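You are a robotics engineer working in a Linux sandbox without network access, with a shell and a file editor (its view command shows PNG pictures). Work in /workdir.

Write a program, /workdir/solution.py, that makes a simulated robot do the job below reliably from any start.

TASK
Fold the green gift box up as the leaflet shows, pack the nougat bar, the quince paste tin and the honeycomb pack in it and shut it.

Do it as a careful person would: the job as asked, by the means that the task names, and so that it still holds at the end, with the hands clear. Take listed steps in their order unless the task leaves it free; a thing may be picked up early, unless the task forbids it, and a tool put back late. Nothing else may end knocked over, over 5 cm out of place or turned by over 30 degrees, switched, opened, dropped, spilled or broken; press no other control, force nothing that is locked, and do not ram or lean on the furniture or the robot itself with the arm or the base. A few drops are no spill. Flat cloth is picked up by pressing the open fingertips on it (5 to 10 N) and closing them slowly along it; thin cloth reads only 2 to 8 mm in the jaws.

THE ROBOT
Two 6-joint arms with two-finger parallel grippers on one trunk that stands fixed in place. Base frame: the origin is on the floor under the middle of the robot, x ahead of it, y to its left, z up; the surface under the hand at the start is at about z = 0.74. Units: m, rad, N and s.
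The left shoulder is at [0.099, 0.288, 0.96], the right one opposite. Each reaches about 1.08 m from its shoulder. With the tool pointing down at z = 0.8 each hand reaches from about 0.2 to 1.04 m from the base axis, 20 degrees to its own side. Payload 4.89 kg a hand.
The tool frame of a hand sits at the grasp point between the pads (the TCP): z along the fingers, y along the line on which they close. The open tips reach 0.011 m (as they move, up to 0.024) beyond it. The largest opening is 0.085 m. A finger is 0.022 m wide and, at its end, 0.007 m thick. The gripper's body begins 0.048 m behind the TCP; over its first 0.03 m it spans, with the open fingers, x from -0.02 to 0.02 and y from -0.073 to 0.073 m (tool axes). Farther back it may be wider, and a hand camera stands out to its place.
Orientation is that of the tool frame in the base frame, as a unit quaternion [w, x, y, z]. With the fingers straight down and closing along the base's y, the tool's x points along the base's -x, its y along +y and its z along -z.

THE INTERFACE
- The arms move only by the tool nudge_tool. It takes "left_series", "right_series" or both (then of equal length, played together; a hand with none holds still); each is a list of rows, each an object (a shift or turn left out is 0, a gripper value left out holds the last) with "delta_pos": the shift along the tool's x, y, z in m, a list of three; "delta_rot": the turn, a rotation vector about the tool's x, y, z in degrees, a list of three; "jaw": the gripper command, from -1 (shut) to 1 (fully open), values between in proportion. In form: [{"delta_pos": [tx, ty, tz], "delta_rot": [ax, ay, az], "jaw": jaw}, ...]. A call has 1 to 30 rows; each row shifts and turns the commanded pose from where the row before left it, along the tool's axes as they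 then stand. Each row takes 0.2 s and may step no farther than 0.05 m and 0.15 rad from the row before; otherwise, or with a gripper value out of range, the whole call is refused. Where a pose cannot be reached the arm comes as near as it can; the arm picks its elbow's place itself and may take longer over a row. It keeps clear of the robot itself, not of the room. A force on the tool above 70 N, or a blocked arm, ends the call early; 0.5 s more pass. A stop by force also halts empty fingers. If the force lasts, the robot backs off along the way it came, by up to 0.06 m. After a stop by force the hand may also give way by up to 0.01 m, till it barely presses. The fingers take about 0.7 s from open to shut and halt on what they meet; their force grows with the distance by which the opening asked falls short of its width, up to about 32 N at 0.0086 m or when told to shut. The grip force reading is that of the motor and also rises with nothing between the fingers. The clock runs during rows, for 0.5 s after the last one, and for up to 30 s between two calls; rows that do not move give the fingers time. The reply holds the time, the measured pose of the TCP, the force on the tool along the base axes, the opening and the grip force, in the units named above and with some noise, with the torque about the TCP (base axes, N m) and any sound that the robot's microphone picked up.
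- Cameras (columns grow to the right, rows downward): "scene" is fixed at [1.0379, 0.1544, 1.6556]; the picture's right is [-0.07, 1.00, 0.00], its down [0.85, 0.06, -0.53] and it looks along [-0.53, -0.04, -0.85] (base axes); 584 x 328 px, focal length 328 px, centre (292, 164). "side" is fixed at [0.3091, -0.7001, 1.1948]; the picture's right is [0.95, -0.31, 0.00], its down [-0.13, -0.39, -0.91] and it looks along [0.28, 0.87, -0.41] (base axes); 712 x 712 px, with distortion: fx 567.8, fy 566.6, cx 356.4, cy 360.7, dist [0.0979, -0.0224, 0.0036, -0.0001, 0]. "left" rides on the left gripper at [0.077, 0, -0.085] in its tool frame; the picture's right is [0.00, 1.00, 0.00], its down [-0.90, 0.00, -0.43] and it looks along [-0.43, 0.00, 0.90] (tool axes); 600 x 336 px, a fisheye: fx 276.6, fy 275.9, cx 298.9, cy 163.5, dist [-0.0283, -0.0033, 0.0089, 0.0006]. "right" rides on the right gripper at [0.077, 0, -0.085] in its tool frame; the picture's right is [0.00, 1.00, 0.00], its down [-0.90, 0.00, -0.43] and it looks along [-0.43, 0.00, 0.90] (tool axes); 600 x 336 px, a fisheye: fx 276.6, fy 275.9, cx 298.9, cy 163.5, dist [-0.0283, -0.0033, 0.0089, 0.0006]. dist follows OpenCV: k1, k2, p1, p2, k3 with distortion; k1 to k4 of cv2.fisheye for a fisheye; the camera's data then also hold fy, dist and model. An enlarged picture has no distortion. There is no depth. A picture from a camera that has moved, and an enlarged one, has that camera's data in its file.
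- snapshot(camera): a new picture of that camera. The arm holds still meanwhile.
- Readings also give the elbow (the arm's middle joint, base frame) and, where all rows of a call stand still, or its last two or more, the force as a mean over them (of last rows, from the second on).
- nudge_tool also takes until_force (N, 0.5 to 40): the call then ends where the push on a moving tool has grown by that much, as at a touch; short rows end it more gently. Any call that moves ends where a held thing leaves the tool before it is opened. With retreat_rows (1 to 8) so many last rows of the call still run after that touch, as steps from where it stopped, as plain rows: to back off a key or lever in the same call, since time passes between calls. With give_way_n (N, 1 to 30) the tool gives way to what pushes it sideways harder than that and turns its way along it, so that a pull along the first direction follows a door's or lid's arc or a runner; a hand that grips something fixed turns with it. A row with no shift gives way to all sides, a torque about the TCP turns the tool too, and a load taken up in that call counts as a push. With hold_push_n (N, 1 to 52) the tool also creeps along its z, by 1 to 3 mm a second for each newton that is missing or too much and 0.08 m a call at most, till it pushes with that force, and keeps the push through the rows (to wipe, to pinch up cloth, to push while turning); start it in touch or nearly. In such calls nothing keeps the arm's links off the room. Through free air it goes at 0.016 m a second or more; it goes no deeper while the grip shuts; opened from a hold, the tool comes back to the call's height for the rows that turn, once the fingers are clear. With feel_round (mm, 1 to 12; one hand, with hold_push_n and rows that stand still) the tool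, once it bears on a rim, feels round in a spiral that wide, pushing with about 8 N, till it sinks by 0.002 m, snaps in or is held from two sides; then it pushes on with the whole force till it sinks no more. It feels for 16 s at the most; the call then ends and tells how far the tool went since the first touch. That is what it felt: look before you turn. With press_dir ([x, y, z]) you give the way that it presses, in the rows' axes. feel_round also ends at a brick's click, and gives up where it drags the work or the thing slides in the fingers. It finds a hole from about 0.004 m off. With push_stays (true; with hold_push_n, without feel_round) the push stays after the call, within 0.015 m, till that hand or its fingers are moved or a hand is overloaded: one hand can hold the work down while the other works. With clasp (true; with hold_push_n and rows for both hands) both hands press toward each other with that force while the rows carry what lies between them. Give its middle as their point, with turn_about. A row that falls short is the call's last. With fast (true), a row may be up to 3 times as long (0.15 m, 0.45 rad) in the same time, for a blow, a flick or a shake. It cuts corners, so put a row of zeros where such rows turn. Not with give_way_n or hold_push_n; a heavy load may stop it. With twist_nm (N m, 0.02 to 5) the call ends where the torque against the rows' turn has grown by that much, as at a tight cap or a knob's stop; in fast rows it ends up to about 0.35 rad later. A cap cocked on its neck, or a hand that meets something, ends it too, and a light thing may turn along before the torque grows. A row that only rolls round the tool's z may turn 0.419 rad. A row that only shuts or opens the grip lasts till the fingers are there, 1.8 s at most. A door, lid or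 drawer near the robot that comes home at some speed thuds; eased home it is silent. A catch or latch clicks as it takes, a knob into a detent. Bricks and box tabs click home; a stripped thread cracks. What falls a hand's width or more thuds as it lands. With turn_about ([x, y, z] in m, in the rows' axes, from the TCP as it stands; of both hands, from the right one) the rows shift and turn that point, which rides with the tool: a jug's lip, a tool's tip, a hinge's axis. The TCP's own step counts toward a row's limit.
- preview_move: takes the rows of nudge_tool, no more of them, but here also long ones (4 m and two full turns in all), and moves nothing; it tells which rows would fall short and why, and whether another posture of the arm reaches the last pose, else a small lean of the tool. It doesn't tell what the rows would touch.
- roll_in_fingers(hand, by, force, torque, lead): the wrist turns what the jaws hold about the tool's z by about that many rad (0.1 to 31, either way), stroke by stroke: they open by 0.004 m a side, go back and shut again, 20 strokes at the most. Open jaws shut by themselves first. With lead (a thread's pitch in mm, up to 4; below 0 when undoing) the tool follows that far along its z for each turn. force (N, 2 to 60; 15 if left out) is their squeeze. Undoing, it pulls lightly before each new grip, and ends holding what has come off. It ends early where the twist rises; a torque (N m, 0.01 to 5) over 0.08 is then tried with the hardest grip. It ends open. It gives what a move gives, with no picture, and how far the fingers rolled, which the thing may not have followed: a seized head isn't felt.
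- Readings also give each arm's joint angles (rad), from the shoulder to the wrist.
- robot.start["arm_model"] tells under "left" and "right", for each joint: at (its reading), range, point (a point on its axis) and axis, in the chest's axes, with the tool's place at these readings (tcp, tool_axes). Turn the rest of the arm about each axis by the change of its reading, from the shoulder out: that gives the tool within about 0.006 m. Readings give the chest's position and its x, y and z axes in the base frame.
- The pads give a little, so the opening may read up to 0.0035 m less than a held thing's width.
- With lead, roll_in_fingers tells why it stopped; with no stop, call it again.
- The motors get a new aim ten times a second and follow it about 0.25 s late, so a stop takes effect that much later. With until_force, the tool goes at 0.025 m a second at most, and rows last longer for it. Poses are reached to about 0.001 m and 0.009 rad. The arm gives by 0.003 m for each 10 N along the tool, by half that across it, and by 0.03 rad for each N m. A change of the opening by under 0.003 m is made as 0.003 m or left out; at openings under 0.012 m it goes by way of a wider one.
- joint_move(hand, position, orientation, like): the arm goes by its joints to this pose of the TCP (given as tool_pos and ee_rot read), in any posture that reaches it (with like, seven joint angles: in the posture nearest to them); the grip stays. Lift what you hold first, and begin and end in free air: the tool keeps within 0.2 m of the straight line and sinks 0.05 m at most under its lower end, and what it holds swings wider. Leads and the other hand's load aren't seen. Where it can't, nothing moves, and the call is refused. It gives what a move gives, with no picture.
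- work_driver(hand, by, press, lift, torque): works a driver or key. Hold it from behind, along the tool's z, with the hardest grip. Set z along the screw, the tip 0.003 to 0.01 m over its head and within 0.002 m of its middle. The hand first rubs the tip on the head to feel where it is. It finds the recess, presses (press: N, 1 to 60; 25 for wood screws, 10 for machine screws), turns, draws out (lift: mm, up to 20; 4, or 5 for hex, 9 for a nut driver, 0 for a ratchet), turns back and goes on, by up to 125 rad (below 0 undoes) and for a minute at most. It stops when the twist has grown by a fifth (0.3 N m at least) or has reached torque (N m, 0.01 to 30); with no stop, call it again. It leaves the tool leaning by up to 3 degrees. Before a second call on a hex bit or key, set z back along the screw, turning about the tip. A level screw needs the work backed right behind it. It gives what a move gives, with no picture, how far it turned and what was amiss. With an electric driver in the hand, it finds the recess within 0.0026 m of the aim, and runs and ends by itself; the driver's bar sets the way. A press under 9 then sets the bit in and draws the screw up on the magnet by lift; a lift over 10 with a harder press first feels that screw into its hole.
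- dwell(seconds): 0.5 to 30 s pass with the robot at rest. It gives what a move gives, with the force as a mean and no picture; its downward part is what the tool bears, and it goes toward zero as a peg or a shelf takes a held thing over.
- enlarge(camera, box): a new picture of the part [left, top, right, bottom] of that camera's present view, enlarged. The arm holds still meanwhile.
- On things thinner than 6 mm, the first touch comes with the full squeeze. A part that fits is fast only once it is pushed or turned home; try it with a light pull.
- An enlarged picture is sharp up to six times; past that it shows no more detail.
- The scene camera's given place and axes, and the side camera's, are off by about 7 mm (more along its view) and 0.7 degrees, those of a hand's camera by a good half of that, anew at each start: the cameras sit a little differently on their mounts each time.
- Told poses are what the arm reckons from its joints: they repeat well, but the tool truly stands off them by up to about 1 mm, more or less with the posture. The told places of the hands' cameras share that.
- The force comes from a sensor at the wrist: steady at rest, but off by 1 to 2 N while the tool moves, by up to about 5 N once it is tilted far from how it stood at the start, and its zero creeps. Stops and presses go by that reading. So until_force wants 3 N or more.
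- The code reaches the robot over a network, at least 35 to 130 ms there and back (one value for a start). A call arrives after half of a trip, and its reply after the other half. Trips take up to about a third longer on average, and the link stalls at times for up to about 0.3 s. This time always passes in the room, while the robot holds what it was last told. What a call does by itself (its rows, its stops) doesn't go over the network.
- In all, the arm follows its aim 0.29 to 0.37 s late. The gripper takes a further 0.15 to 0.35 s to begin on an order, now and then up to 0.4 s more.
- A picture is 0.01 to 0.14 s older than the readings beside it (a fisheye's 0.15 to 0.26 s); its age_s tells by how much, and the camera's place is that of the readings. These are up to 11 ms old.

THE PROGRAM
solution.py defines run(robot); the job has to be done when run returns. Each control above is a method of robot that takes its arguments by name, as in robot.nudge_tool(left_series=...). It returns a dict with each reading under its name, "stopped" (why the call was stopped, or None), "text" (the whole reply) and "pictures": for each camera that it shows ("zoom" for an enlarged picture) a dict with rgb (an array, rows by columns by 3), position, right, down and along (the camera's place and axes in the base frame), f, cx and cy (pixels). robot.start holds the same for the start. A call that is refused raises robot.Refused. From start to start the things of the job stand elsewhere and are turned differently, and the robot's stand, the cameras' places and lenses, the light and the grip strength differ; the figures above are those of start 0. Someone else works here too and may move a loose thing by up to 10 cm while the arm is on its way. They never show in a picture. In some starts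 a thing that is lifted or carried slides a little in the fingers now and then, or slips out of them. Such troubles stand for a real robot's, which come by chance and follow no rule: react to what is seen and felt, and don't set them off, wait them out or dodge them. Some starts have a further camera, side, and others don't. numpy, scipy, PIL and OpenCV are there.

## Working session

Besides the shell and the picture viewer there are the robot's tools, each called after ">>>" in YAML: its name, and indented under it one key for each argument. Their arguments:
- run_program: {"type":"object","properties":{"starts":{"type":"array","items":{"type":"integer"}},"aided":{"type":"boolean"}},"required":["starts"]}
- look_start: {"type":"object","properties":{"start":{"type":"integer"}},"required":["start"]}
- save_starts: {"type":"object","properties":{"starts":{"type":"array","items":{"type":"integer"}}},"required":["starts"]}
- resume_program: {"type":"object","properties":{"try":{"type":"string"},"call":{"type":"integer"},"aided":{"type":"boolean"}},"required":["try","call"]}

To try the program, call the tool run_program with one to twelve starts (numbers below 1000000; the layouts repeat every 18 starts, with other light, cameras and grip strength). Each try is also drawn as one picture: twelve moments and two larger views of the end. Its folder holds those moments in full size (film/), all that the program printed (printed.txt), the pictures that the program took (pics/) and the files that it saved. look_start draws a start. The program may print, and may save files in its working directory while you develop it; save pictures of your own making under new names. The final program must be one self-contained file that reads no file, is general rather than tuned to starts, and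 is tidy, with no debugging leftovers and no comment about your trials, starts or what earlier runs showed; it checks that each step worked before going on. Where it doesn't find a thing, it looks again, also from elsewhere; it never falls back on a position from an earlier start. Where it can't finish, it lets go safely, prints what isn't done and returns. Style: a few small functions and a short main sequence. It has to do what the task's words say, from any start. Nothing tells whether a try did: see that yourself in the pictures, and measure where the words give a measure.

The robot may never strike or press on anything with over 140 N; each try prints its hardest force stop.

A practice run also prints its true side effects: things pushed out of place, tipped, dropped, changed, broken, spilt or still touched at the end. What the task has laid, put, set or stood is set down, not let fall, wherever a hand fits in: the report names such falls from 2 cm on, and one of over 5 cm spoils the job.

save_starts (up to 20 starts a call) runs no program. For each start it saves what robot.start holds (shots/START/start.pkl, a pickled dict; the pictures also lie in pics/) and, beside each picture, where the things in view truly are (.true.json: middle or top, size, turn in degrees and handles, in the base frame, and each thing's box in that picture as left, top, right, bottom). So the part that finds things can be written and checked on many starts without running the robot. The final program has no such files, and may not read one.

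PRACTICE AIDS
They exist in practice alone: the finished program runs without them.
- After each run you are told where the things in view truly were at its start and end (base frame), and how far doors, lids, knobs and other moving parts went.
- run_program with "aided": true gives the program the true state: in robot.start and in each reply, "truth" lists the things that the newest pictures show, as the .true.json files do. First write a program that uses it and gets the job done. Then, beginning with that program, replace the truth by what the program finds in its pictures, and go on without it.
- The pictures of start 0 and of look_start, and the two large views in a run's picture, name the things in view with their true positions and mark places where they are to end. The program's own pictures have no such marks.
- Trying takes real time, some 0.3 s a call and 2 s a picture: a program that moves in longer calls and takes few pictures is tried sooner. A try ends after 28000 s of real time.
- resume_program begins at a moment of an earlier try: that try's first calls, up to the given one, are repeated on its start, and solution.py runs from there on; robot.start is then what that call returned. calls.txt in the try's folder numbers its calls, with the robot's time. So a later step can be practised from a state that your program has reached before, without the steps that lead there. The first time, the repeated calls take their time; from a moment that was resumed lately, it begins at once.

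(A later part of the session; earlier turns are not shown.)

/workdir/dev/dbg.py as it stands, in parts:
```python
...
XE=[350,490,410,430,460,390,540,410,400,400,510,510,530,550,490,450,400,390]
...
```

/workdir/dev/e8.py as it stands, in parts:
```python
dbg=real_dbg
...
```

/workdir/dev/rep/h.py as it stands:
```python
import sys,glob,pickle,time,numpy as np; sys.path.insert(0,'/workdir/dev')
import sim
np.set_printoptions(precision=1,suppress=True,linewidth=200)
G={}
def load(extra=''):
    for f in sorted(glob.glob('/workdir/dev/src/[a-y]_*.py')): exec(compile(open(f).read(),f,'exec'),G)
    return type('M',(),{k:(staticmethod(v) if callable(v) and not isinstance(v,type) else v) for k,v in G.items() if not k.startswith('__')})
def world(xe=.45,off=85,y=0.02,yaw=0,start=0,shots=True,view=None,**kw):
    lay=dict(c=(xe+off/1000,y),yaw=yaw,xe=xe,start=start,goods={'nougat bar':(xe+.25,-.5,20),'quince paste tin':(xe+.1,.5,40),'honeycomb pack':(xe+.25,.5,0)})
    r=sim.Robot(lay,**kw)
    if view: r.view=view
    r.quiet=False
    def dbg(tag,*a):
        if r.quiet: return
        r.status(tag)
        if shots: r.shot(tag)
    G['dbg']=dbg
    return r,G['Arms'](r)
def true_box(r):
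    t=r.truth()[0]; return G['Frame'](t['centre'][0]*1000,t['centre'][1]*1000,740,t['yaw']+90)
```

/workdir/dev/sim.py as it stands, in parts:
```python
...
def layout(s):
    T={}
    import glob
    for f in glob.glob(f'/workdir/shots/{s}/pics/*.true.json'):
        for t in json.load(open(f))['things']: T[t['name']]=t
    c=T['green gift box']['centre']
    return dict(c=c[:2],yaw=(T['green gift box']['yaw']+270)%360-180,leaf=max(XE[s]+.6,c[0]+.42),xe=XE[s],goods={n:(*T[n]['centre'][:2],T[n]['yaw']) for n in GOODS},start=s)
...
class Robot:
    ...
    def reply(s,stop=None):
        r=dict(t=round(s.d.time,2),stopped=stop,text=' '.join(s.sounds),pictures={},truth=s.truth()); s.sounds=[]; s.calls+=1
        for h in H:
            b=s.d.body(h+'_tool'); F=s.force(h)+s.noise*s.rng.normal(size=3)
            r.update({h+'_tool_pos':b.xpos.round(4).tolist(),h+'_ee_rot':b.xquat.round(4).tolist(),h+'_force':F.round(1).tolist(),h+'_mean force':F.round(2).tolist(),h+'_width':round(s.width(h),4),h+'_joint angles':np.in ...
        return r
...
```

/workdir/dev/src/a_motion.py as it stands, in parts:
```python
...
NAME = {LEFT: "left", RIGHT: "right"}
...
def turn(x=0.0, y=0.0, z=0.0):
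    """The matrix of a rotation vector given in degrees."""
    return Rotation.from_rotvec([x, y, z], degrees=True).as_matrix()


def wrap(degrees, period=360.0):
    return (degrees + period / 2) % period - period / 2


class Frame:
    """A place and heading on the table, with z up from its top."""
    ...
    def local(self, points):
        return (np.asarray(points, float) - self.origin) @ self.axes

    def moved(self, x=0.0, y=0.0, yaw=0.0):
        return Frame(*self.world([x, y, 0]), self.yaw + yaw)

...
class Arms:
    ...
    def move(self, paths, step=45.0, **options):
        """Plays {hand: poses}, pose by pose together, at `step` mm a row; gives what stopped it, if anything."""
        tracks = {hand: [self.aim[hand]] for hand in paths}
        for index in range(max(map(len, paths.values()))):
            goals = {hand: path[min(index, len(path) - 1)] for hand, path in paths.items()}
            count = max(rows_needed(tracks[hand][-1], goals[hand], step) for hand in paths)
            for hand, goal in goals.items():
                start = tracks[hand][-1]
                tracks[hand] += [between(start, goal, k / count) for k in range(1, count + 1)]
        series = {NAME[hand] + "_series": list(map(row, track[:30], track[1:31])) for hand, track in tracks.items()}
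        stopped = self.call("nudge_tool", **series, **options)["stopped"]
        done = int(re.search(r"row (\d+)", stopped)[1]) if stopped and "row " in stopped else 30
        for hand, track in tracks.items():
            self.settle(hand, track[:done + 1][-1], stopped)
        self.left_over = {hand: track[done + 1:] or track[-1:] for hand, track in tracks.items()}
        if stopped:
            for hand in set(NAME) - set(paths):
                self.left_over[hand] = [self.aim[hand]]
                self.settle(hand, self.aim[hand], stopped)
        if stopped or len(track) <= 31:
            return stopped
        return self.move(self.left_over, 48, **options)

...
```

View /workdir/pics/all_scene.png

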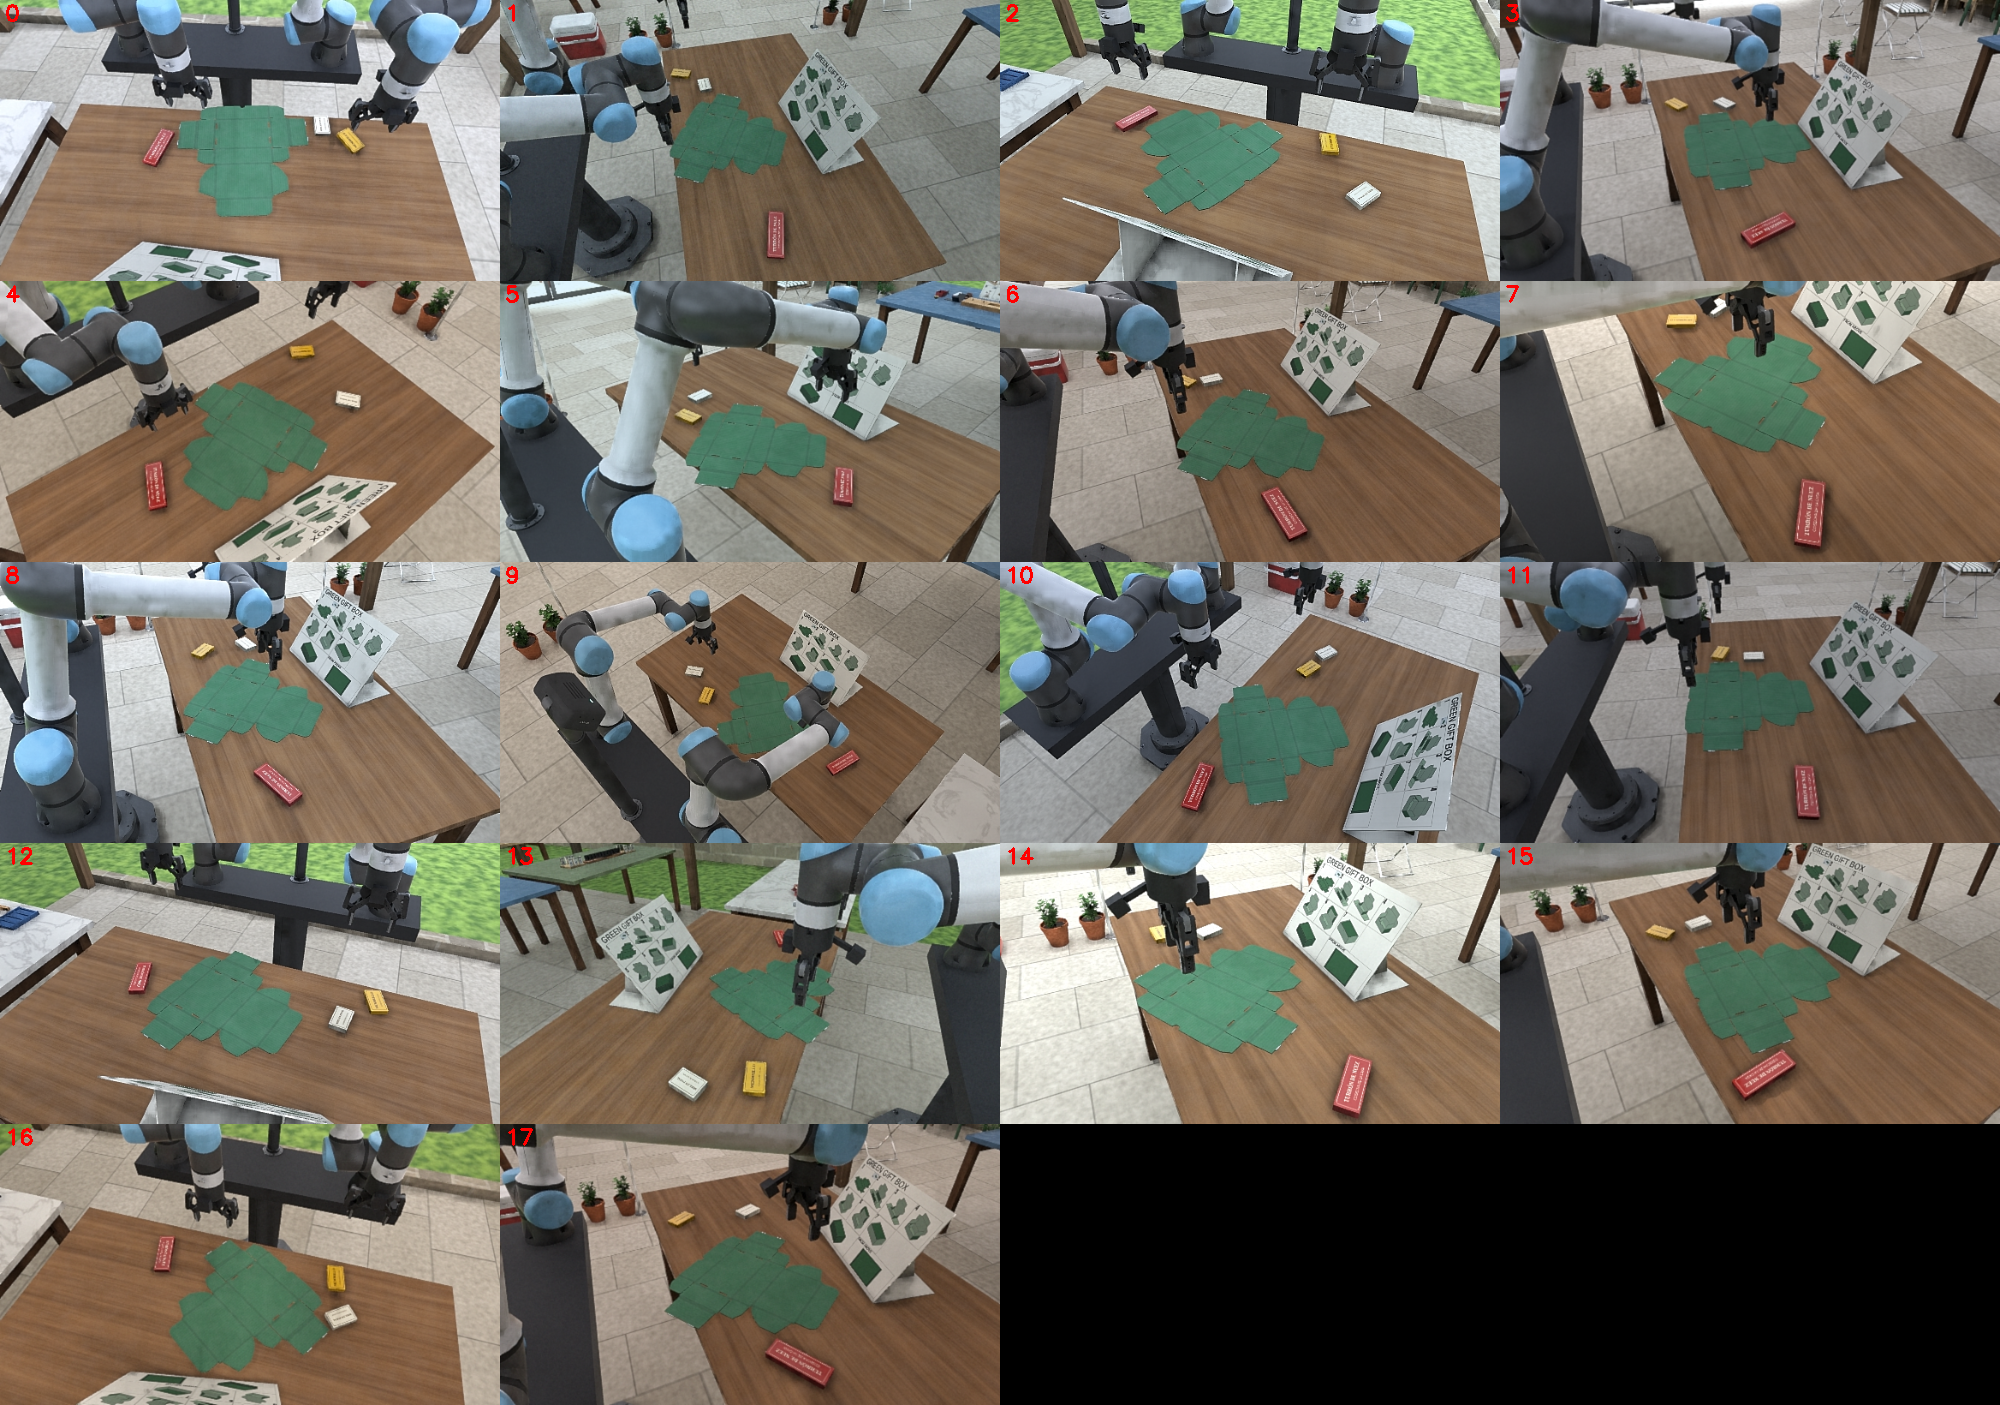

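```bash
cd /workdir; cat > dev/src/b_sight.py <<'E'
TABLE = 740.0


class View:
    """A picture with the place and lens of its camera."""

    def __init__(self, picture, camera):
        self.lens, self.camera = picture, camera
        self.rgb = np.asarray(picture["rgb"], np.float32)
        self.told = 1000 * np.array(picture["position"]), np.column_stack([picture[k] for k in ("right", "down", "along")])
        self.origin, self.axes = self.told

    def mounted(self, error):
        """The camera's place and axes if its mount is off by three shifts and three turns."""
        origin, axes = self.told
        return origin + axes @ error[:3], axes @ turn(*error[3:])

    def pixels(self, points):
        x, y, z = np.moveaxis((points - self.origin) @ self.axes, -1, 0)
        radius = np.hypot(x, y) + 1e-9
        angle, dist = np.arctan2(radius, z), self.lens.get("dist")
        if self.lens.get("model") == "fisheye":
            scale = angle * np.polyval([*dist[::-1], 1], angle ** 2) / radius
        else:
            flat = np.tan(np.minimum(angle, 1.0))
            scale = flat * (1 if dist is None else np.polyval([dist[1], dist[0], 1], flat ** 2)) / radius
        scale = np.where(angle < (1.2 if self.lens.get("model") == "fisheye" else 1.0), scale, 1e3)
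        return self.lens["cx"] + self.lens["f"] * x * scale, self.lens["cy"] + self.lens.get("fy", self.lens["f"]) * y * scale

    def colours(self, points):
        """The colours seen at a 2-d array of points; black outside the picture."""
        columns, rows = (np.float32(values) for values in self.pixels(points))
        return cv2.remap(self.rgb, columns, rows, cv2.INTER_LINEAR)
E
cat > dev/rep/v.py <<'E'
from h import *
import json,cv2
M=load(); G['dbg']=lambda *a:None
def start(s):
    st=pickle.load(open(f'/workdir/shots/{s}/start.pkl','rb')); T={}
    for f in glob.glob(f'/workdir/shots/{s}/pics/*.true.json'):
        for t in json.load(open(f))['things']: T[t['name']]=t
    return st,T
def frame(t,off=0): return M.Frame(t['centre'][0]*1000,t['centre'][1]*1000,740,t['yaw']+off)
E
cd dev/rep; cat > v1.py <<'E'
from v import *
rows={}; ims=[]
for s in range(18):
    st,T=start(s)
    for cam,p in st['pictures'].items():
        v=M.View(p,cam); b=frame(T['green gift box'],90)
        def patch(F,hx,hy,z):
            X,Y=np.meshgrid(np.linspace(-hx,hx,15),np.linspace(-hy,hy,15)); c=v.colours(F.world(np.dstack([X,Y,X*0+z]))).reshape(-1,3)
            return None if (c.sum(1)==0).any() else np.median(c,0)
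        r,g,bb=np.moveaxis(v.rgb,-1,0); m=(r>1.2*g)&(g>1.15*bb)&(r<1.7*g)&(g<1.8*bb)&(r>30); w=np.median(v.rgb[m],0)
        rows.setdefault(('wood',cam),[]).append([np.log(w[0]/w[1]),np.log(w[1]/w[2]),np.log(w[1])])
        for n,F,hx,hy,z in [('green',b,60,100,3)]+[(n,frame(T[n]),35,18,18) for n in('nougat bar','quince paste tin','honeycomb pack')]:
            c=patch(F,hx,hy,z)
            if c is not None: q=np.log((c+4)/(w+4)); rows.setdefault((n,cam),[]).append([q[0]-q[1],q[1]-q[2],q[1]])
    ims.append(cv2.resize(np.vstack([st['pictures'][c]['rgb'][:,:,::-1] for c in('left','right')]),(333,373)))
np.set_printoptions(precision=2)
for k in sorted(rows): a=np.array(rows[k]); print(k,len(a),*np.percentile(a,[0,15,50,85,100],axis=0).T)
cv2.imwrite('/workdir/pics/all_hand.png',np.vstack([np.hstack(ims[i:i+6]) for i in range(0,18,6)]))
print(T['nougat bar'],T['green gift box'])
E
python3 v1.py
```

```text
('green', 'left') 17 [-0.73 -0.72 -0.71 -0.7  -0.69] [-0.07 -0.07 -0.06 -0.05 -0.05] [0.17 0.17 0.19 0.2  0.22]
('green', 'right') 14 [-0.72 -0.72 -0.71 -0.7  -0.69] [-0.08 -0.07 -0.06 -0.06 -0.05] [0.17 0.2  0.21 0.23 0.25]
('green', 'scene') 18 [-0.73 -0.72 -0.71 -0.7  -0.7 ] [-0.07 -0.07 -0.06 -0.05 -0.05] [0.18 0.19 0.21 0.23 0.27]
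('green', 'side') 18 [-0.72 -0.71 -0.7  -0.69 -0.67] [-0.07 -0.06 -0.05 -0.04 -0.03] [0.15 0.18 0.2  0.23 0.26]
('honeycomb pack', 'left') 17 [-0.27 -0.26 -0.25 -0.24 -0.24] [-0.24 -0.23 -0.23 -0.22 -0.22] [0.75 0.77 0.79 0.82 0.87]
('honeycomb pack', 'right') 15 [-0.28 -0.27 -0.25 -0.24 -0.21] [-0.29 -0.26 -0.25 -0.24 -0.22] [0.74 0.78 0.83 0.86 0.91]
('honeycomb pack', 'scene') 18 [-0.26 -0.26 -0.25 -0.23 -0.02] [-0.27 -0.25 -0.23 -0.22 -0.03] [0.05 0.72 0.79 0.85 0.9 ]
('honeycomb pack', 'side') 18 [-0.29 -0.26 -0.25 -0.23 -0.2 ] [-0.26 -0.25 -0.23 -0.19 -0.14] [-0.08  0.54  0.79  0.87  0.9 ]
('nougat bar', 'left') 14 [0.35 0.37 0.46 0.52 0.53] [-0.2  -0.17 -0.15 -0.13 -0.1 ] [-0.26 -0.24 -0.19 -0.13 -0.11]
('nougat bar', 'right') 17 [-0.25  0.31  0.37  0.41  0.46] [-0.31 -0.29 -0.28 -0.26 -0.25] [-0.72 -0.14 -0.08 -0.02  0.03]
('nougat bar', 'scene') 18 [-0.11  0.26  0.32  0.41  0.62] [-0.32 -0.27 -0.27 -0.24 -0.2 ] [-0.6  -0.18 -0.02  0.05  0.2 ]
('nougat bar', 'side') 18 [-0.03  0.07  0.41  0.48  0.58] [-0.3  -0.29 -0.27 -0.13 -0.04] [-0.53 -0.29 -0.11  0.33  0.62]
('quince paste tin', 'left') 14 [-0.06 -0.05 -0.04 -0.03 -0.02] [0.45 0.52 0.58 0.84 1.32] [0.44 0.5  0.53 0.56 0.56]
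('quince paste tin', 'right') 13 [-0.11 -0.11 -0.1  -0.09 -0.08] [0.07 0.11 0.15 0.19 0.22] [0.57 0.6  0.65 0.67 0.69]
('quince paste tin', 'scene') 18 [-0.16 -0.11 -0.09 -0.05 -0.01] [-0.01  0.12  0.2   0.58  1.01] [0.1  0.48 0.6  0.65 0.67]
('quince paste tin', 'side') 18 [-0.22 -0.14 -0.07 -0.03  0.07] [-0.05 -0.04  0.41  0.8   1.79] [-0.16  0.49  0.58  0.75  0.78]
('wood', 'left') 18 [0.2  0.23 0.28 0.3  0.33] [0.21 0.24 0.29 0.32 0.38] [4.38 4.47 4.55 4.67 4.79]
('wood', 'right') 18 [0.19 0.22 0.27 0.3  0.33] [0.22 0.24 0.3  0.33 0.37] [4.43 4.47 4.58 4.68 4.82]
('wood', 'scene') 18 [0.21 0.22 0.26 0.31 0.33] [0.22 0.24 0.28 0.35 0.35] [4.34 4.41 4.55 4.71 4.76]
('wood', 'side') 18 [0.21 0.23 0.26 0.3  0.31] [0.19 0.23 0.27 0.32 0.35] [3.99 4.44 4.56 4.65 4.82]
{'name': 'nougat bar', 'centre': [0.584, -0.34, 0.749], 'size': [0.15, 0.052, 0.018], 'yaw': 121.0, 'tilt': 0, 'foot_top_z': [0.74, 0.758]} {'name': 'green gift box', 'centre': [0.573, 0.044, 0.741], 'size': [0.216, 0.133, 0.003], 'yaw': -146.0, 'tilt': 0, 'foot_top_z': [0.74, 0.743], 'box': [12, -17, 129, 150]}
```

View /workdir/pics/all_hand.png

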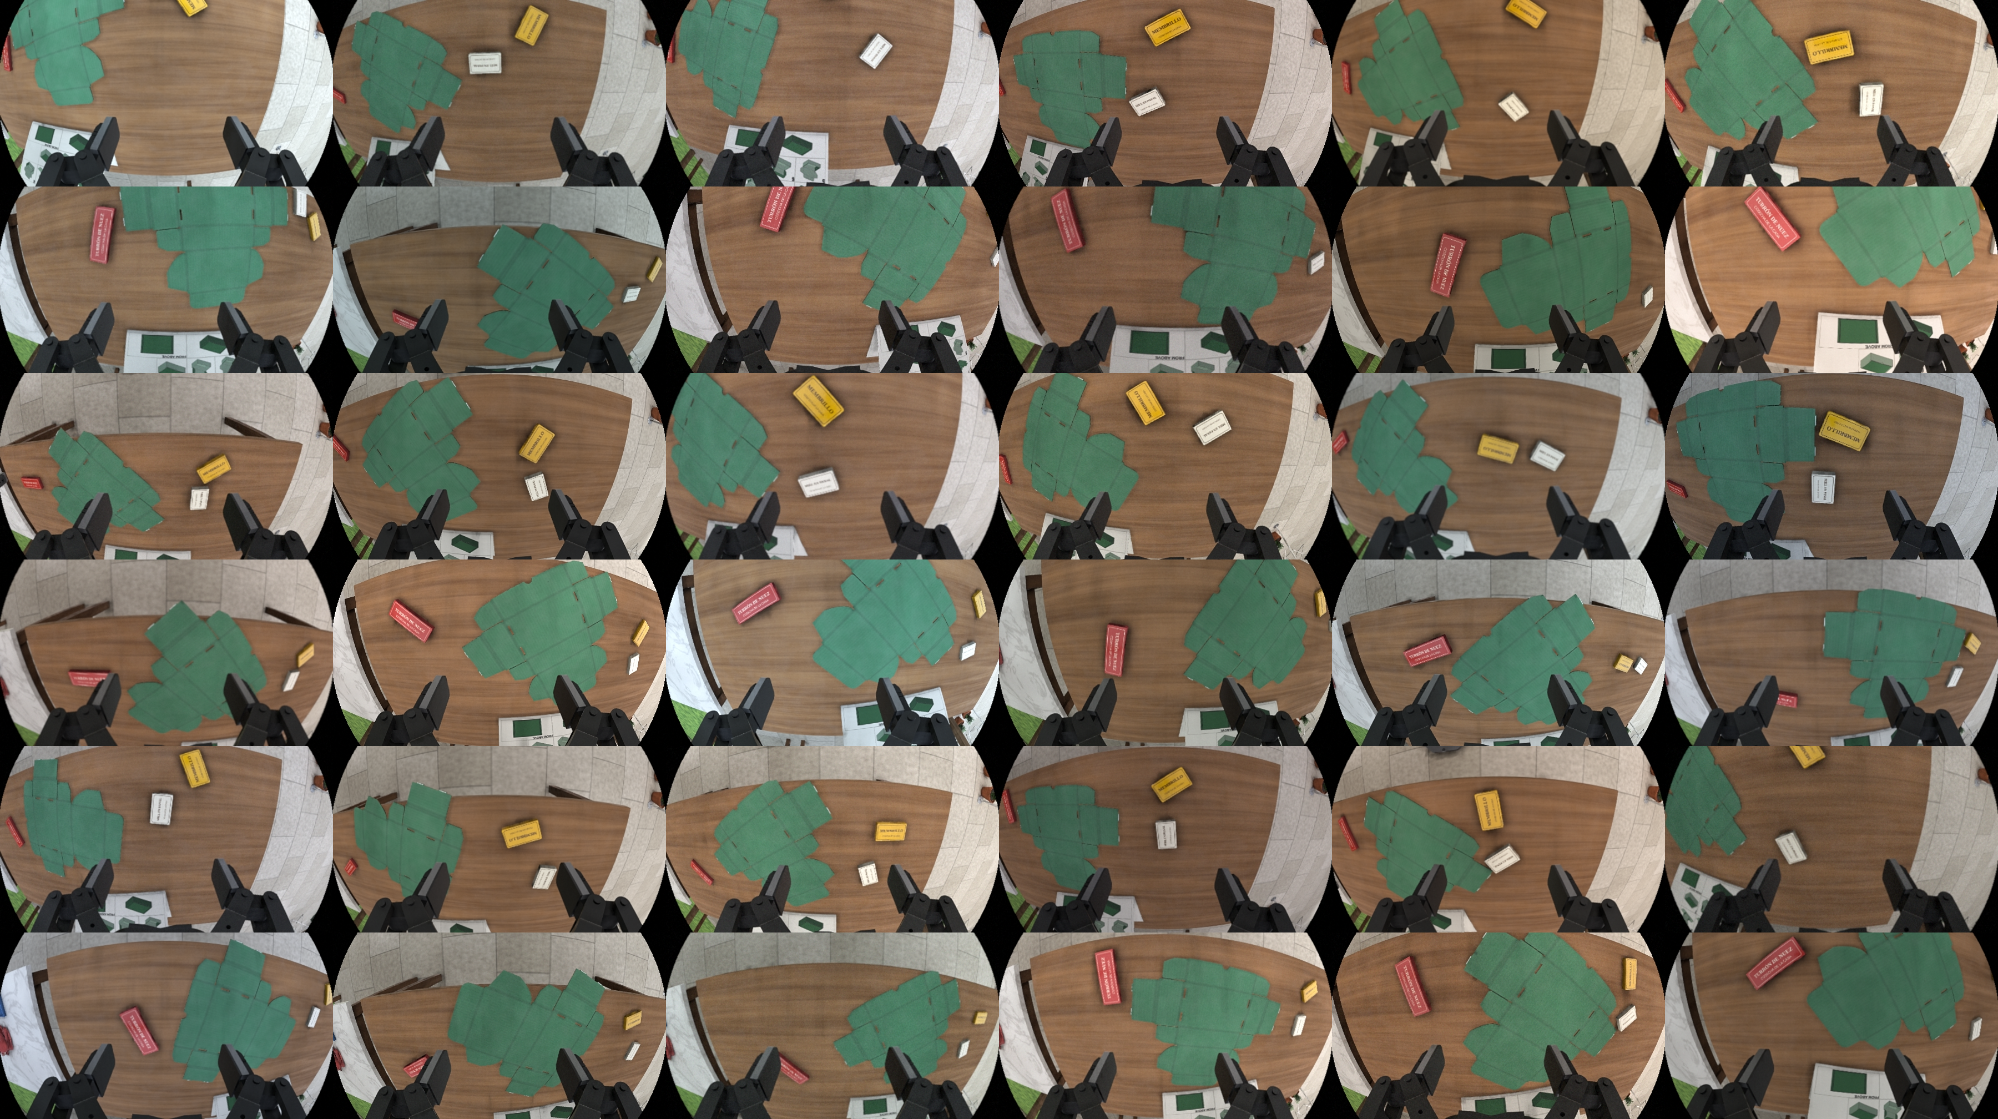

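```bash
cd /workdir; cat > dev/src/b_sight.py <<'E'
TABLE = 740.0
MOUNT_ERROR = np.array([4, 4, 4, 0.4, 0.4, 0.4])   # what a hand camera's place and axes may be off by

# The left half of the flat blank's outline, from the front wall round to the tuck flap.
OUTLINE = np.array([(-130.5, 0), (-130.5, 105), (-126, 141), (-113, 166.5), (-66, 166.5), (-64, 180), (-61, 243),
                    (61, 243), (64, 180), (66, 166.5), (113, 166.5), (126, 141), (131, 103), (143, 120), (160, 137),
                    (200, 152.5), (235, 152.5), (256, 92), (297.5, 92), (313, 85.5), (319.5, 70), (319.5, 0)])
BLANK = np.vstack([OUTLINE, OUTLINE[::-1] * [1, -1]])

Good = namedtuple("Good", "name colour length width")
GOODS = (Good("quince paste tin", "yellow", 95, 55), Good("honeycomb pack", "white", 85, 55),
         Good("nougat bar", "red", 150, 52))


class View:
    """A picture with the place and lens of its camera; its colours are taken relative to the table's wood."""

    def __init__(self, picture, camera, mount=np.zeros(6)):
        self.lens, self.camera = picture, camera
        self.told = 1000 * np.array(picture["position"]), np.column_stack([picture[k] for k in ("right", "down", "along")])
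        self.origin, self.axes = self.mounted(mount)
        rgb = np.asarray(picture["rgb"], np.float32) + 4
        red, green, blue = np.moveaxis(rgb, -1, 0)
        brown = (1.15 * green < red) & (red < 1.6 * green) & (1.12 * blue < green) & (green < 1.7 * blue) & (red > 40)
        self.tones = np.float32(rgb / (np.median(rgb[brown], axis=0) if brown.sum() > 3000 else [125, 95, 71]))

    def mounted(self, error):
        """The camera's place and axes if its mount is off by three shifts and three turns."""
        origin, axes = self.told
        return origin + axes @ error[:3], axes @ turn(*error[3:])

    def sample(self, points):
        """The tones seen at a 2-d array of points; black outside the picture."""
        x, y, z = np.moveaxis((points - self.origin) @ self.axes, -1, 0)
        radius = np.hypot(x, y) + 1e-9
        angle, dist = np.arctan2(radius, z), self.lens.get("dist")
        if self.lens.get("model") == "fisheye":
            bent = angle * np.polyval([*dist[::-1], 1], angle ** 2)
        else:
            flat = np.tan(np.minimum(angle, 1.05))
            bent = flat if dist is None else flat * np.polyval([dist[1], dist[0], 1], flat ** 2)
        scale = np.where(angle < 1.05, bent / radius, 1e3)
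        columns = self.lens["cx"] + self.lens["f"] * x * scale
        rows = self.lens["cy"] + self.lens.get("fy", self.lens["f"]) * y * scale
        return cv2.remap(self.tones, np.float32(columns), np.float32(rows), cv2.INTER_LINEAR)

    def shows(self, points):
        """For each colour, at which of the points it is seen."""
        red, green, blue = np.moveaxis(np.log(self.sample(points) + 0.01), -1, 0)
        warm, deep, lit = red - green, green - blue, green > -1.2
        return {"green": lit & (warm < -0.45) & (deep > -0.25),
                "wood": lit & (abs(warm) < 0.13) & (abs(deep) < 0.14) & (green < 0.38),
                "red": lit & (warm > 0.17) & (deep < 0.05),
                "yellow": lit & (warm > -0.3) & (deep + green / 2 > 0.34) & (deep > 0.05),
                "white": (green > 0.4) & (warm > -0.42) & (deep < -0.12),
                "floor": (green > -0.5) & (-0.42 < warm) & (warm < -0.13) & (deep < -0.08),
                "anything": green > -4}


def grid(xs, ys, z):
    """Points of a level plane; rows run along x."""
    return np.stack(np.meshgrid(xs, ys, [TABLE + z], indexing="ij"), axis=-1)[:, :, 0].astype(float)


def search_blank(views):
    """The flat blank's rough place: where its shape best covers green and is ringed by wood."""
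    step, half = 4, 95
    xs, ys = np.arange(-100, 1400, step), np.arange(-900, 900, step)
    shown = [view.shows(grid(xs, ys, 3)) for view in views]
    green, wood = (sum(np.float32(each[colour]) for each in shown) for colour in ("green", "wood"))
    evidence = (green - wood) / np.maximum(green + wood, 1)
    best = (0, None)
    for yaw in range(-180, 180, 3):
        shape = np.zeros((2 * half + 1, 2 * half + 1), np.float32)
        cv2.fillPoly(shape, [np.int32(np.round(BLANK @ turn(z=yaw)[:2, :2].T / step) + half)[:, ::-1]], 1)
        template = 2 * shape - cv2.dilate(shape, np.ones((15, 15)))
        _, score, _, (column, row) = cv2.minMaxLoc(cv2.matchTemplate(evidence, template, cv2.TM_CCORR))
        if score / abs(template).sum() > max(best[0], 0.55):
            best = (score / abs(template).sum(), Frame(xs[row + half], ys[column + half], TABLE, yaw))
    return best[1]


def edges(*lines, z=3.0):
    """Points along lines that have the card on their right, with the outward normals; both halves of the box."""
    found = []
    for line in lines:
        for start, end in zip(np.array(line[:-1], float), np.array(line[1:], float)):
            length = np.linalg.norm(end - start)
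            along = (end - start) / length
            found += [[*(start + d * along), z, -along[1], along[0], 0] for d in np.arange(4, length - 3, 3)]
    return np.vstack([found, np.array(found) * [1, -1, 1, 1, -1, 1]]).reshape(-1, 2, 3)


FLAT_EDGES = edges([(-130.5, 20), *OUTLINE[1:4], (-72, 166.5)], OUTLINE[5:7], [(-18, 243), (18, 243)], OUTLINE[7:9],
                   [(72, 166.5), *OUTLINE[10:12]], OUTLINE[14:17], OUTLINE[20:])
FLAP_EDGES = edges(OUTLINE[5:7], [(-18, 243), (18, 243)], OUTLINE[7:9])
RIM_EDGES = np.vstack([edges([(-60, 109.8), (60, 109.8)], z=68), edges([(-67.2, 20), (-67.2, 95)], z=65.5)])


def match_edges(view, box, model, reach):
    """The model's points at which the view shows green ending against wood, and the rays to those ends."""
    step, side = 0.5, 7
    offsets = np.arange(-reach - side * step, reach + side * step, step)
    points, normals = box.world(model[:, 0]), model[:, 1] @ box.axes.T
    tones = view.sample(points[:, None] + offsets[:, None] * normals[:, None])
    strips = np.lib.stride_tricks.sliding_window_view(tones, 2 * side + 1, axis=1)
    red, green = strips[:, :, 0], strips[:, :, 1]
    hue = (green - red) / (green + red + 0.1)
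    fall = hue[..., :side].mean(axis=-1) - hue[..., -side:].mean(axis=-1)
    index = np.arange(len(model)), fall.argmax(axis=1)
    signal, hue = (green - red)[index], hue[index]
    inside, outside = signal[:, :2].mean(axis=1), signal[:, -2:].mean(axis=1)
    good = (hue[:, :2].min(axis=1) > 0.22) & (hue[:, -2:].max(axis=1) < 0.07) & (green[index].min(axis=1) > 0.3)
    share = np.clip((signal - outside[:, None]) / np.maximum(inside - outside, 0.01)[:, None], 0, 1)
    ends = points + (offsets[index[1]] + step * (share.sum(axis=1) - 0.5))[:, None] * normals
    return model[good], (ends[good] - view.origin) @ view.axes


def edge_misses(camera, box, model, rays):
    """How far outside the model's edges the rays meet their level."""
    origin, axes = camera
    rays = rays @ axes.T
    hits = origin + rays * ((TABLE + model[:, 0, 2] - origin[2]) / rays[:, 2])[:, None]
    return np.sum((box.local(hits) - model[:, 0]) * model[:, 1], axis=1)


def fit_box(views, box, model, mounts, calibrate=False, reach=16):
    """Moves the box, and if asked the cameras' mounts, till the edges agree; None where they don't."""
    for reach in (reach, 8, 4, 3):
        matches = [match_edges(view, box, model, reach) for view in views]

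        def misses(values):
            tried = dict(zip(NAME, values[3:].reshape(2, 6))) if calibrate else mounts
            found = [edge_misses(view.mounted(tried[view.camera]), box.moved(*values[:3]), *match)
                     for view, match in zip(views, matches)]
            priors = [tried[hand] / MOUNT_ERROR for hand in NAME] if calibrate else []
            return np.concatenate([*found, *priors, values[:3] / 100])

        start = np.concatenate([np.zeros(3), *([mounts[hand] for hand in NAME] if calibrate else [])])
        values = least_squares(misses, start, loss="soft_l1" if reach > 4 else "cauchy", f_scale=1.0).x
        box = box.moved(*values[:3])
        if calibrate:
            mounts.update(zip(NAME, values[3:].reshape(2, 6)))
            for view in views:
                view.origin, view.axes = view.mounted(mounts[view.camera])
    normals = np.vstack([match[0][abs(edge_misses((view.origin, view.axes), box, *match)) < 1.2, 1]
                         for view, match in zip(views, matches)])
    dbg(f'fit {len(normals)}/{sum(len(m[0]) for m in matches)} {np.sum(normals ** 2, axis=0)[:2]}', 0)
    return box if np.sum(normals ** 2, axis=0)[:2].min() >= 6 else None


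def find_good(view, good, near=None, level=0.0):
    """A good lying on that level: a patch of its colour, shape and size, not ringed by more of the same."""
    step = 1.5
    low, high = ((250, -800), (1100, 800)) if near is None else (near.origin[:2] - 220, near.origin[:2] + 220)
    xs, ys = np.arange(low[0], high[0], step), np.arange(low[1], high[1], step)
    shown = view.shows(grid(xs, ys, level + 9))
    mask = cv2.morphologyEx(np.uint8(shown[good.colour]), cv2.MORPH_CLOSE, np.ones((3, 3), np.uint8))
    for contour in cv2.findContours(mask, cv2.RETR_EXTERNAL, cv2.CHAIN_APPROX_NONE)[0]:
        (column, row), sides, angle = cv2.minAreaRect(contour)
        length, width = step * max(sides), step * min(sides)
        if not (-8 < length - good.length < 24 and -7 < width - good.width < 22):
            continue
        patch = cv2.drawContours(np.zeros_like(mask), [contour], 0, 1, -1)
        ring = cv2.dilate(patch, np.ones((17, 17), np.uint8)) > cv2.dilate(patch, np.ones((7, 7), np.uint8))
        if cv2.contourArea(contour) > 0.78 * sides[0] * sides[1] and (shown["wood"] | shown["green"])[ring].mean() > 0.6:
            return Frame(xs[0] + step * row, ys[0] + step * column, TABLE, wrap(90 * (sides[0] > sides[1]) - angle, 180))
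    return None


def find_table_edge(views):
    """The x at which the floor gives way to the table's wood."""
    xs, found = np.arange(230, 720), []
    for view in views:
        shown = view.shows(grid(xs, view.origin[1] + np.arange(-250, 250, 5), 0))
        for floor, wood in zip(shown["floor"].T, shown["wood"].T):
            rise = np.convolve(wood * 1.0 - floor, np.repeat([1, -1], 25), "same")
            if rise.max() > 40:
                found.append(xs[rise.argmax()])
    return float(np.median(found)) if len(found) >= 20 else None
E
cd dev/rep; cat > v2.py <<'E'
from v import *
acc=[]
for s in range(18):
    st,T=start(s); P=st['pictures']; t0=time.time()
    V={c:M.View(p,{'left':1,'right':-1}.get(c,c)) for c,p in P.items()}; tb=frame(T['green gift box'],90)
    b=M.search_blank([V['scene'],V['left'],V['right']]); t1=time.time()
    m={1:np.zeros(6),-1:np.zeros(6)}; G['dbg']=lambda t,*a:print('  ',t,end=' ')
    f=M.fit_box([V['left'],V['right']],b,M.FLAT_EDGES,m,True); t2=time.time()
    print(s,'coarse',tb.local(b.origin)[:2],M.wrap(b.yaw-tb.yaw),'fine',tb.local(f.origin)[:2],round(M.wrap(f.yaw-tb.yaw),1),'edge',M.find_table_edge([V['left'],V['right']]),sim.XE[s],f'{t1-t0:.1f} {t2-t1:.1f}',m[1],m[-1])
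    full=M.edges(M.OUTLINE)
    for c in('left','right'):
        mod,rays=M.match_edges(V[c],f,full,5); acc.append(np.c_[mod[:,0,0],abs(mod[:,0,1]),M.edge_misses((V[c].origin,V[c].axes),f,mod,rays)])
    for g in M.GOODS:
        t=frame(T[g.name]); o=''
        for c in V:
            r=M.find_good(V[c],g); o+=f' {c}:'+('-' if r is None else f'{t.local(r.origin)[:2]} {M.wrap(r.yaw-t.yaw,180):.0f}')
        print('        ',g.colour,o)
A=np.vstack(acc); print(' '.join(f'({p[0]:.0f},{p[1]:.0f}){np.median(A[(abs(A[:,:2]-p[:2])<.01).all(1),2]):+.1f}' for p in full[:len(full)//2:2,0] if (abs(A[:,:2]-p[:2])<.01).all(1).any()))
E
python3 v2.py
```

```text
   fit 262/292 [166.2  95.8] 0 coarse [-6.2 -1.4] 0.0 fine [-2.4  3.4] 0.1 edge None 0.35 0.2 0.1 [-2.  -3.3  1.1 -0.3  0.1  0.1] [ 7.8  1.1  1.   0.  -0.1  0. ]
         yellow  scene:[  6.9 -12.9] -0 right:- left:- side:-
         white  scene:- right:- left:- side:-
         red  scene:[9.3 8. ] -1 right:[ 0.6 -1.3] -1 left:- side:-
   fit 379/397 [279.1  99.9] 1 coarse [-4.8 -7.5] 1.0 fine [-1.6 -1.4] -0.4 edge 496.0 0.49 0.2 0.1 [-1.5 -0.8  5.4 -0.1  0.3 -0.1] [ 1.5  0.1 -0.5 -0.3 -0.   0.1]
         yellow  scene:[-12.1  -0.1] -2 right:- left:[-1.1 -1.8] 1 side:-
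         white  scene:[-13.8  -9.8] -1 right:[-11.5   4.9] -0 left:[2.5 1.2] -2 side:[ 6.5 34.2] 0
         red  scene:[-0.3  6. ] -0 right:- left:- side:-
   fit 328/357 [233.4  94.6] 2 coarse [-0.9 -0.5] 0.0 fine [-3.5 -0. ] 0.1 edge None 0.41 0.2 0.1 [-1.9 -0.1 -2.   0.1  0.5  0.1] [ 8.5  2.5 -4.8  0.1 -0.2  0. ]
         yellow  scene:[1.1 7. ] -1 right:- left:- side:-
         white  scene:[-7.8  3.3] -2 right:- left:[0.5 3.5] -0 side:[-5.8 17.1] 0
         red  scene:- right:- left:- side:-
   fit 314/349 [214.3  99.7] 3 coarse [-4.3  2.5] 1.0 fine [-1.7  0.5] -0.1 edge None 0.43 0.2 0.1 [-3.7 -0.1 -8.7  0.  -0.1  0.5] [ 3.7 -0.1  4.6 -0.2 -0.8 -0.3]
         yellow  scene:[-11.9  33.6] -1 right:- left:[0.1 1. ] 0 side:-
         white  scene:[ 0.4 26.4] 1 right:- left:[-1.8 -3. ] -0 side:[-14.3   3.1] 0
         red  scene:[18.   4.1] -0 right:[4.9 3.8] 1 left:- side:-
   fit 431/460 [290.3 140.7] 4 coarse [-1.1 -2.8] 0.0 fine [-1.4  0.4] -0.1 edge None 0.46 0.2 0.1 [ 1.1  2.4 -3.4 -0.  -0.1 -0.3] [-1.1  0.1 -5.8  0.2  0.1  0.1]
         yellow  scene:[ 1.1 -0.9] 0 right:- left:[ 1.4 -1.6] 0 side:-
         white  scene:[ 2.8 -4.2] -0 right:[-14.1 -11.2] 1 left:[-3.2 -0.5] 0 side:-
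         red  scene:[-7.3 -5.7] -0 right:[4.7 3. ] 1 left:- side:-
   fit 297/326 [188.5 108.5] 5 coarse [ 6.3 -3.3] 0.0 fine [-0.2  0.9] 0.3 edge None 0.39 0.2 0.1 [-0.2  0.1 -8.3 -0.4  0.5 -0. ] [ 0.2 -0.   1.9  0.  -0.   0.3]
         yellow  scene:[17.5  0.6] -1 right:- left:[0.6 1.3] -0 side:-
         white  scene:[10.6 -8.4] -1 right:- left:[4.6 1.6] 0 side:[15.6 67.5] 1
         red  scene:[ -5.3 -12.9] 1 right:[-2.   1.2] -0 left:- side:-
   fit 291/324 [199.7  91.3] 6 coarse [-7.8  1.8] -1.0 fine [-4.9 -1.9] -0.3 edge 541.0 0.54 0.2 0.1 [-0.2 -0.3 11.2  0.1 -0.1 -0.1] [ 0.2 -1.   1.4 -0.1 -0.3 -0.1]
         yellow  scene:- right:[3.8 1.5] -1 left:[3.1 0.4] -0 side:[3.9 4.6] -0
         white  scene:[-6.4 25.5] -2 right:[ 5.3 12.3] -0 left:[4.9 4.1] -2 side:[-1.5 -7. ] -2
         red  scene:[19.2  5.9] -1 right:- left:- side:-
   fit 487/520 [341.3 145.7] 7 coarse [0.  5.8] -1.0 fine [-0.7  2.5] -0.6 edge 401.0 0.41 0.2 0.1 [-0.7  0.3 -3.5 -0.3  0.2  0.1] [ 0.7 -0.3  5.9 -0.4  0.3  0.1]
         yellow  scene:- right:[2.4 1. ] -1 left:[ 0.4 -1.1] -1 side:[-5.8 -0.2] -0
         white  scene:- right:[ -7.7 -10.9] 0 left:[-6.2 -1.4] 0 side:[-9.9  9.6] -0
         red  scene:[17.1  5.5] 0 right:[-1.4  1.3] -0 left:- side:-
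   fit 353/375 [242.7 110.3] 8 coarse [ 6.2 -5.2] 1.0 fine [ 4.2 -4. ] -0.2 edge None 0.4 0.2 0.1 [-3.4  0.2 -1.2  0.5  0.2 -0. ] [ 3.4 -0.6  4.7 -0.4 -0.2  0.1]
         yellow  scene:[ 0.  -0.5] -0 right:- left:[-4.8 -4.4] -0 side:-
         white  scene:- right:[ 5.5 -5. ] 1 left:[-6.8 -2.9] 0 side:[ 27.8 -22.4] -0
         red  scene:[-1.9  1.9] -1 right:[-7.5  0.1] -0 left:- side:-
   fit 392/420 [264.5 127.5] 9 coarse [ 0.8 -3.1] 0.0 fine [-1.8 -1. ] 0.3 edge None 0.4 0.2 0.1 [ 0.5  0.9 -7.5  0.3  0.4 -0.2] [-0.5 -0.8  1.8 -0.  -0.5  0.2]
         yellow  scene:[-9.5  4.7] 2 right:- left:[1.1 2.7] -0 side:-
         white  scene:[ 4.8 13.4] 1 right:- left:[1.1 2.2] -0 side:[-1.  -6.7] -0
         red  scene:[9.9 0.8] 0 right:[ 2.3 -3.3] -1 left:- side:-
   fit 327/358 [194.1 132.9] 10 coarse [3.4 2.3] 0.0 fine [-3.3  1.3] 0.2 edge 496.0 0.51 0.2 0.1 [-2.3  4.8 -4.8  0.   0.2 -0.1] [ 2.3 -0.8 -0.7  0.2  0.2  0.2]
         yellow  scene:[-19.   -3.9] 0 right:[ 2.6 -1.5] 0 left:[2.  0.8] -0 side:-
         white  scene:[28.5 13.5] 1 right:[11.  1.] -0 left:[ 2.6 -2.1] -0 side:[27.4 10.3] -0
         red  scene:[ 5.  -3.1] -0 right:[-1.7  1.8] -0 left:- side:[0.1 2.6] 0
   fit 275/304 [165.3 109.7] 11 coarse [1.7 6.1] 0.0 fine [ 2.7 -0.8] 0.1 edge 502.0 0.51 0.2 0.1 [-5.1  3.  -3.8  0.1 -0.  -0.2] [ 3.1 -1.6  0.9 -0.3 -0.2 -0.1]
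         yellow  scene:- right:[-1.5  4.6] 0 left:[-1.5  5.4] -1 side:-
         white  scene:[ 6.  36.2] -0 right:[11.3 12.6] 1 left:[10.7 -2. ] -0 side:[ 5.2 98.5] 1
         red  scene:[ 5.3 -6.1] 0 right:- left:- side:-
   fit 328/350 [225. 103.] 12 coarse [1.9 0.4] 1.0 fine [-3.8  3.9] 0.4 edge 498.0 0.53 0.2 0.1 [ 2.8 -0.  -1.8 -0.2 -0.3  0.1] [-2.8 -0.2  3.2 -0.3  0.  -0.1]
         yellow  scene:[-14.2  -1.9] 0 right:- left:[4.2 3. ] -0 side:-
         white  scene:[-3.5 -8.3] 0 right:[  1.8 -13.1] -0 left:[1.6 4. ] -0 side:[ -6.9 -30.8] -0
         red  scene:[23.3 13. ] -1 right:[-2.5 -0.6] -1 left:- side:[ 0.3 -4.1] -1
   fit 285/295 [193.4  91.6] 13 coarse [-9.  -7.1] 2.0 fine [-0.5 -5.1] 0.6 edge 540.0 0.55 0.2 0.1 [ 0.6 -2.9  9.3  0.6 -0.7 -1. ] [-0.6  0.4  6.7  0.1 -0.5  0.1]
         yellow  scene:[-4.9  3.7] 1 right:[-3.1 -7.2] 1 left:[-1.1 -7.5] 1 side:-
         white  scene:[0.5 3.4] 2 right:[-7.8 13.9] 1 left:[-6.8  0. ] 1 side:[17.8 51.6] 2
         red  scene:- right:- left:- side:-
   fit 369/402 [262. 107.] 14 coarse [-1.3  1.8] 1.0 fine [1.2 0.4] 0.4 edge 501.0 0.49 0.2 0.1 [-6.7 -1.8 -4.7  0.1 -0.1  0.1] [ 2.4  1.9  5.3 -0.2  0.1  0.1]
         yellow  scene:- right:[-0.  -2.2] 2 left:[ 2.2 -2.8] 0 side:[2.3 2.2] -1
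         white  scene:- right:[-12.8 -10.2] -0 left:[-9.6  0. ] -0 side:[-6.3  1.3] 0
         red  scene:[-11.8   7.8] 1 right:- left:- side:-
   fit 430/456 [311.5 118.5] 15 coarse [3.  0.3] 0.0 fine [2.5 0.3] -0.4 edge 455.0 0.45 0.2 0.1 [-1.8 -0.8  4.5 -0.   0.2  0.2] [ 1.8 -0.4  0.3 -0.1 -0.5 -0.4]
         yellow  scene:[-2.2  1.5] 1 right:[-3.1 -2.1] -0 left:[-3.5 -2.1] 0 side:[-6.4 -3.7] 1
         white  scene:[ -5.3 -10.1] -0 right:[-7.5 -9.2] 1 left:[-7.2  1.4] 0 side:[-14.4   9.5] 0
         red  scene:[-5.9 -9. ] 0 right:[-4.1  0.7] 0 left:- side:-
   fit 427/453 [288.3 138.7] 16 coarse [-0.9 -4.1] 0.0 fine [-0.2 -3.8] 0.2 edge 399.0 0.4 0.2 0.1 [-1.6 -0.4  0.1  0.1 -0.1 -0.1] [ 1.6  1.3 -2.2  0.1 -0.1  0. ]
         yellow  scene:[1.2 1.6] -1 right:[1.2 3.4] -0 left:[0.2 4.3] -0 side:-
         white  scene:[-1.3 -3.2] 0 right:[-3.7  5. ] -0 left:[4.3 1.4] 1 side:[-3.9 49.3] -0
         red  scene:[-8. -1.] -2 right:[-2.9 -2.3] -1 left:- side:-
   fit 289/308 [193.9  95.1] 17 coarse [ 2.8 -3.1] 2.0 fine [-2.6 -3.9] -0.5 edge None 0.39 0.2 0.1 [-1.9  3.5 -3.1  0.3  0.3 -0.2] [ 1.9 -2.1 11.4  0.4  0.   0.2]
         yellow  scene:[-2.4 14.2] -1 right:- left:- side:-
         white  scene:- right:[ 5.1 12.9] 1 left:[ 0.4 -2.9] -0 side:[77.4 54.6] -1
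         red  scene:[-5.4 -6.2] 1 right:[1.3 5.2] -0 left:- side:-
(-130,10)-2.1 (-130,16)+0.2 (-130,22)+0.2 (-130,28)+0.1 (-130,34)+0.3 (-130,40)+0.2 (-130,46)+0.3 (-130,52)+0.3 (-130,58)+0.3 (-130,64)+0.2 (-130,70)+0.2 (-130,76)+0.3 (-130,82)+0.3 (-130,88)+0.2 (-130,94)+0.3 (-130,100)+0.2 (-130,112)-1.2 (-129,118)-0.9 (-128,124)-0.6 (-127,130)-0.2 (-127,136)+0.0 (-123,147)+0.4 (-120,153)+0.4 (-117,158)+0.3 (-115,163)+0.1 (-106,166)+0.1 (-100,166)+0.0 (-94,166)+0.1 (-88,166)+0.1 (-82,166)+0.1 (-76,166)+0.0 (-70,166)-2.0 (-65,173)+0.5 (-64,184)-0.6 (-64,190)-0.5 (-63,196)-0.5 (-63,202)-0.5 (-63,208)-0.5 (-62,214)-0.5 (-62,220)-0.4 (-62,226)-0.5 (-62,232)-0.5 (-61,238)-0.4 (-54,243)-0.6 (-48,243)+0.4 (-42,243)+2.3 (-36,243)+2.1 (-30,243)+2.1 (-24,243)+1.2 (-18,243)-0.5 (-12,243)-0.5 (-6,243)-0.5 (0,243)-0.6 (6,243)-0.6 (12,243)-0.5 (18,243)-0.5 (24,243)+1.1 (30,243)+1.9 (36,243)+2.2 (42,243)+2.2 (48,243)+0.1 (54,243)-0.6 (61,239)-0.4 (61,233)-0.3 (62,227)-0.2 (62,221)-0.2 (62,215)-0.3 (63,209)-0.3 (63,203)-0.3 (63,197)-0.2 (63,191)-0.3 (64,185)-0.3 (65,173)+1.0 (70,166)-1.8 (76,166)-0.0 (82,166)+0.1 (88,166)+0.2 (94,166)+0.1 (100,166)+0.1 (106,166)+0.1 (115,163)+0.5 (118,158)+0.6 (120,152)+0.7 (123,147)+0.8 (127,137)+0.5 (127,131)+0.1 (128,125)-0.1 (129,119)-0.5 (130,113)-1.0 (130,107)-1.2 (135,109)-2.2 (138,114)-1.0 (146,123)-0.5 (150,127)-0.5 (154,131)-0.9 (164,138)-0.9 (169,141)+0.5 (175,143)+1.6 (181,145)+2.4 (186,147)+3.2 (192,149)+3.0 (204,152)-0.2 (210,152)-0.2 (216,152)-0.3 (222,152)-0.3 (228,152)-0.3 (236,149)-0.5 (238,143)-0.4 (240,137)-0.3 (242,132)-0.3 (244,126)-0.2 (246,120)-0.1 (248,115)-0.1 (250,109)-0.0 (252,103)+0.0 (254,98)+1.4 (260,92)+4.4 (266,92)+0.1 (272,92)+0.0 (278,92)+0.1 (284,92)+0.1 (290,92)-0.1 (301,90)+0.7 (307,88)+1.1 (315,82)+0.9 (317,76)+1.1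 (320,66)-0.1 (320,60)-0.0 (320,54)-0.0 (320,48)-0.0 (320,42)-0.0 (320,36)-0.1 (320,30)+0.0 (320,24)-0.0 (320,18)-0.0 (320,12)-0.0 (320,6)+0.0
```

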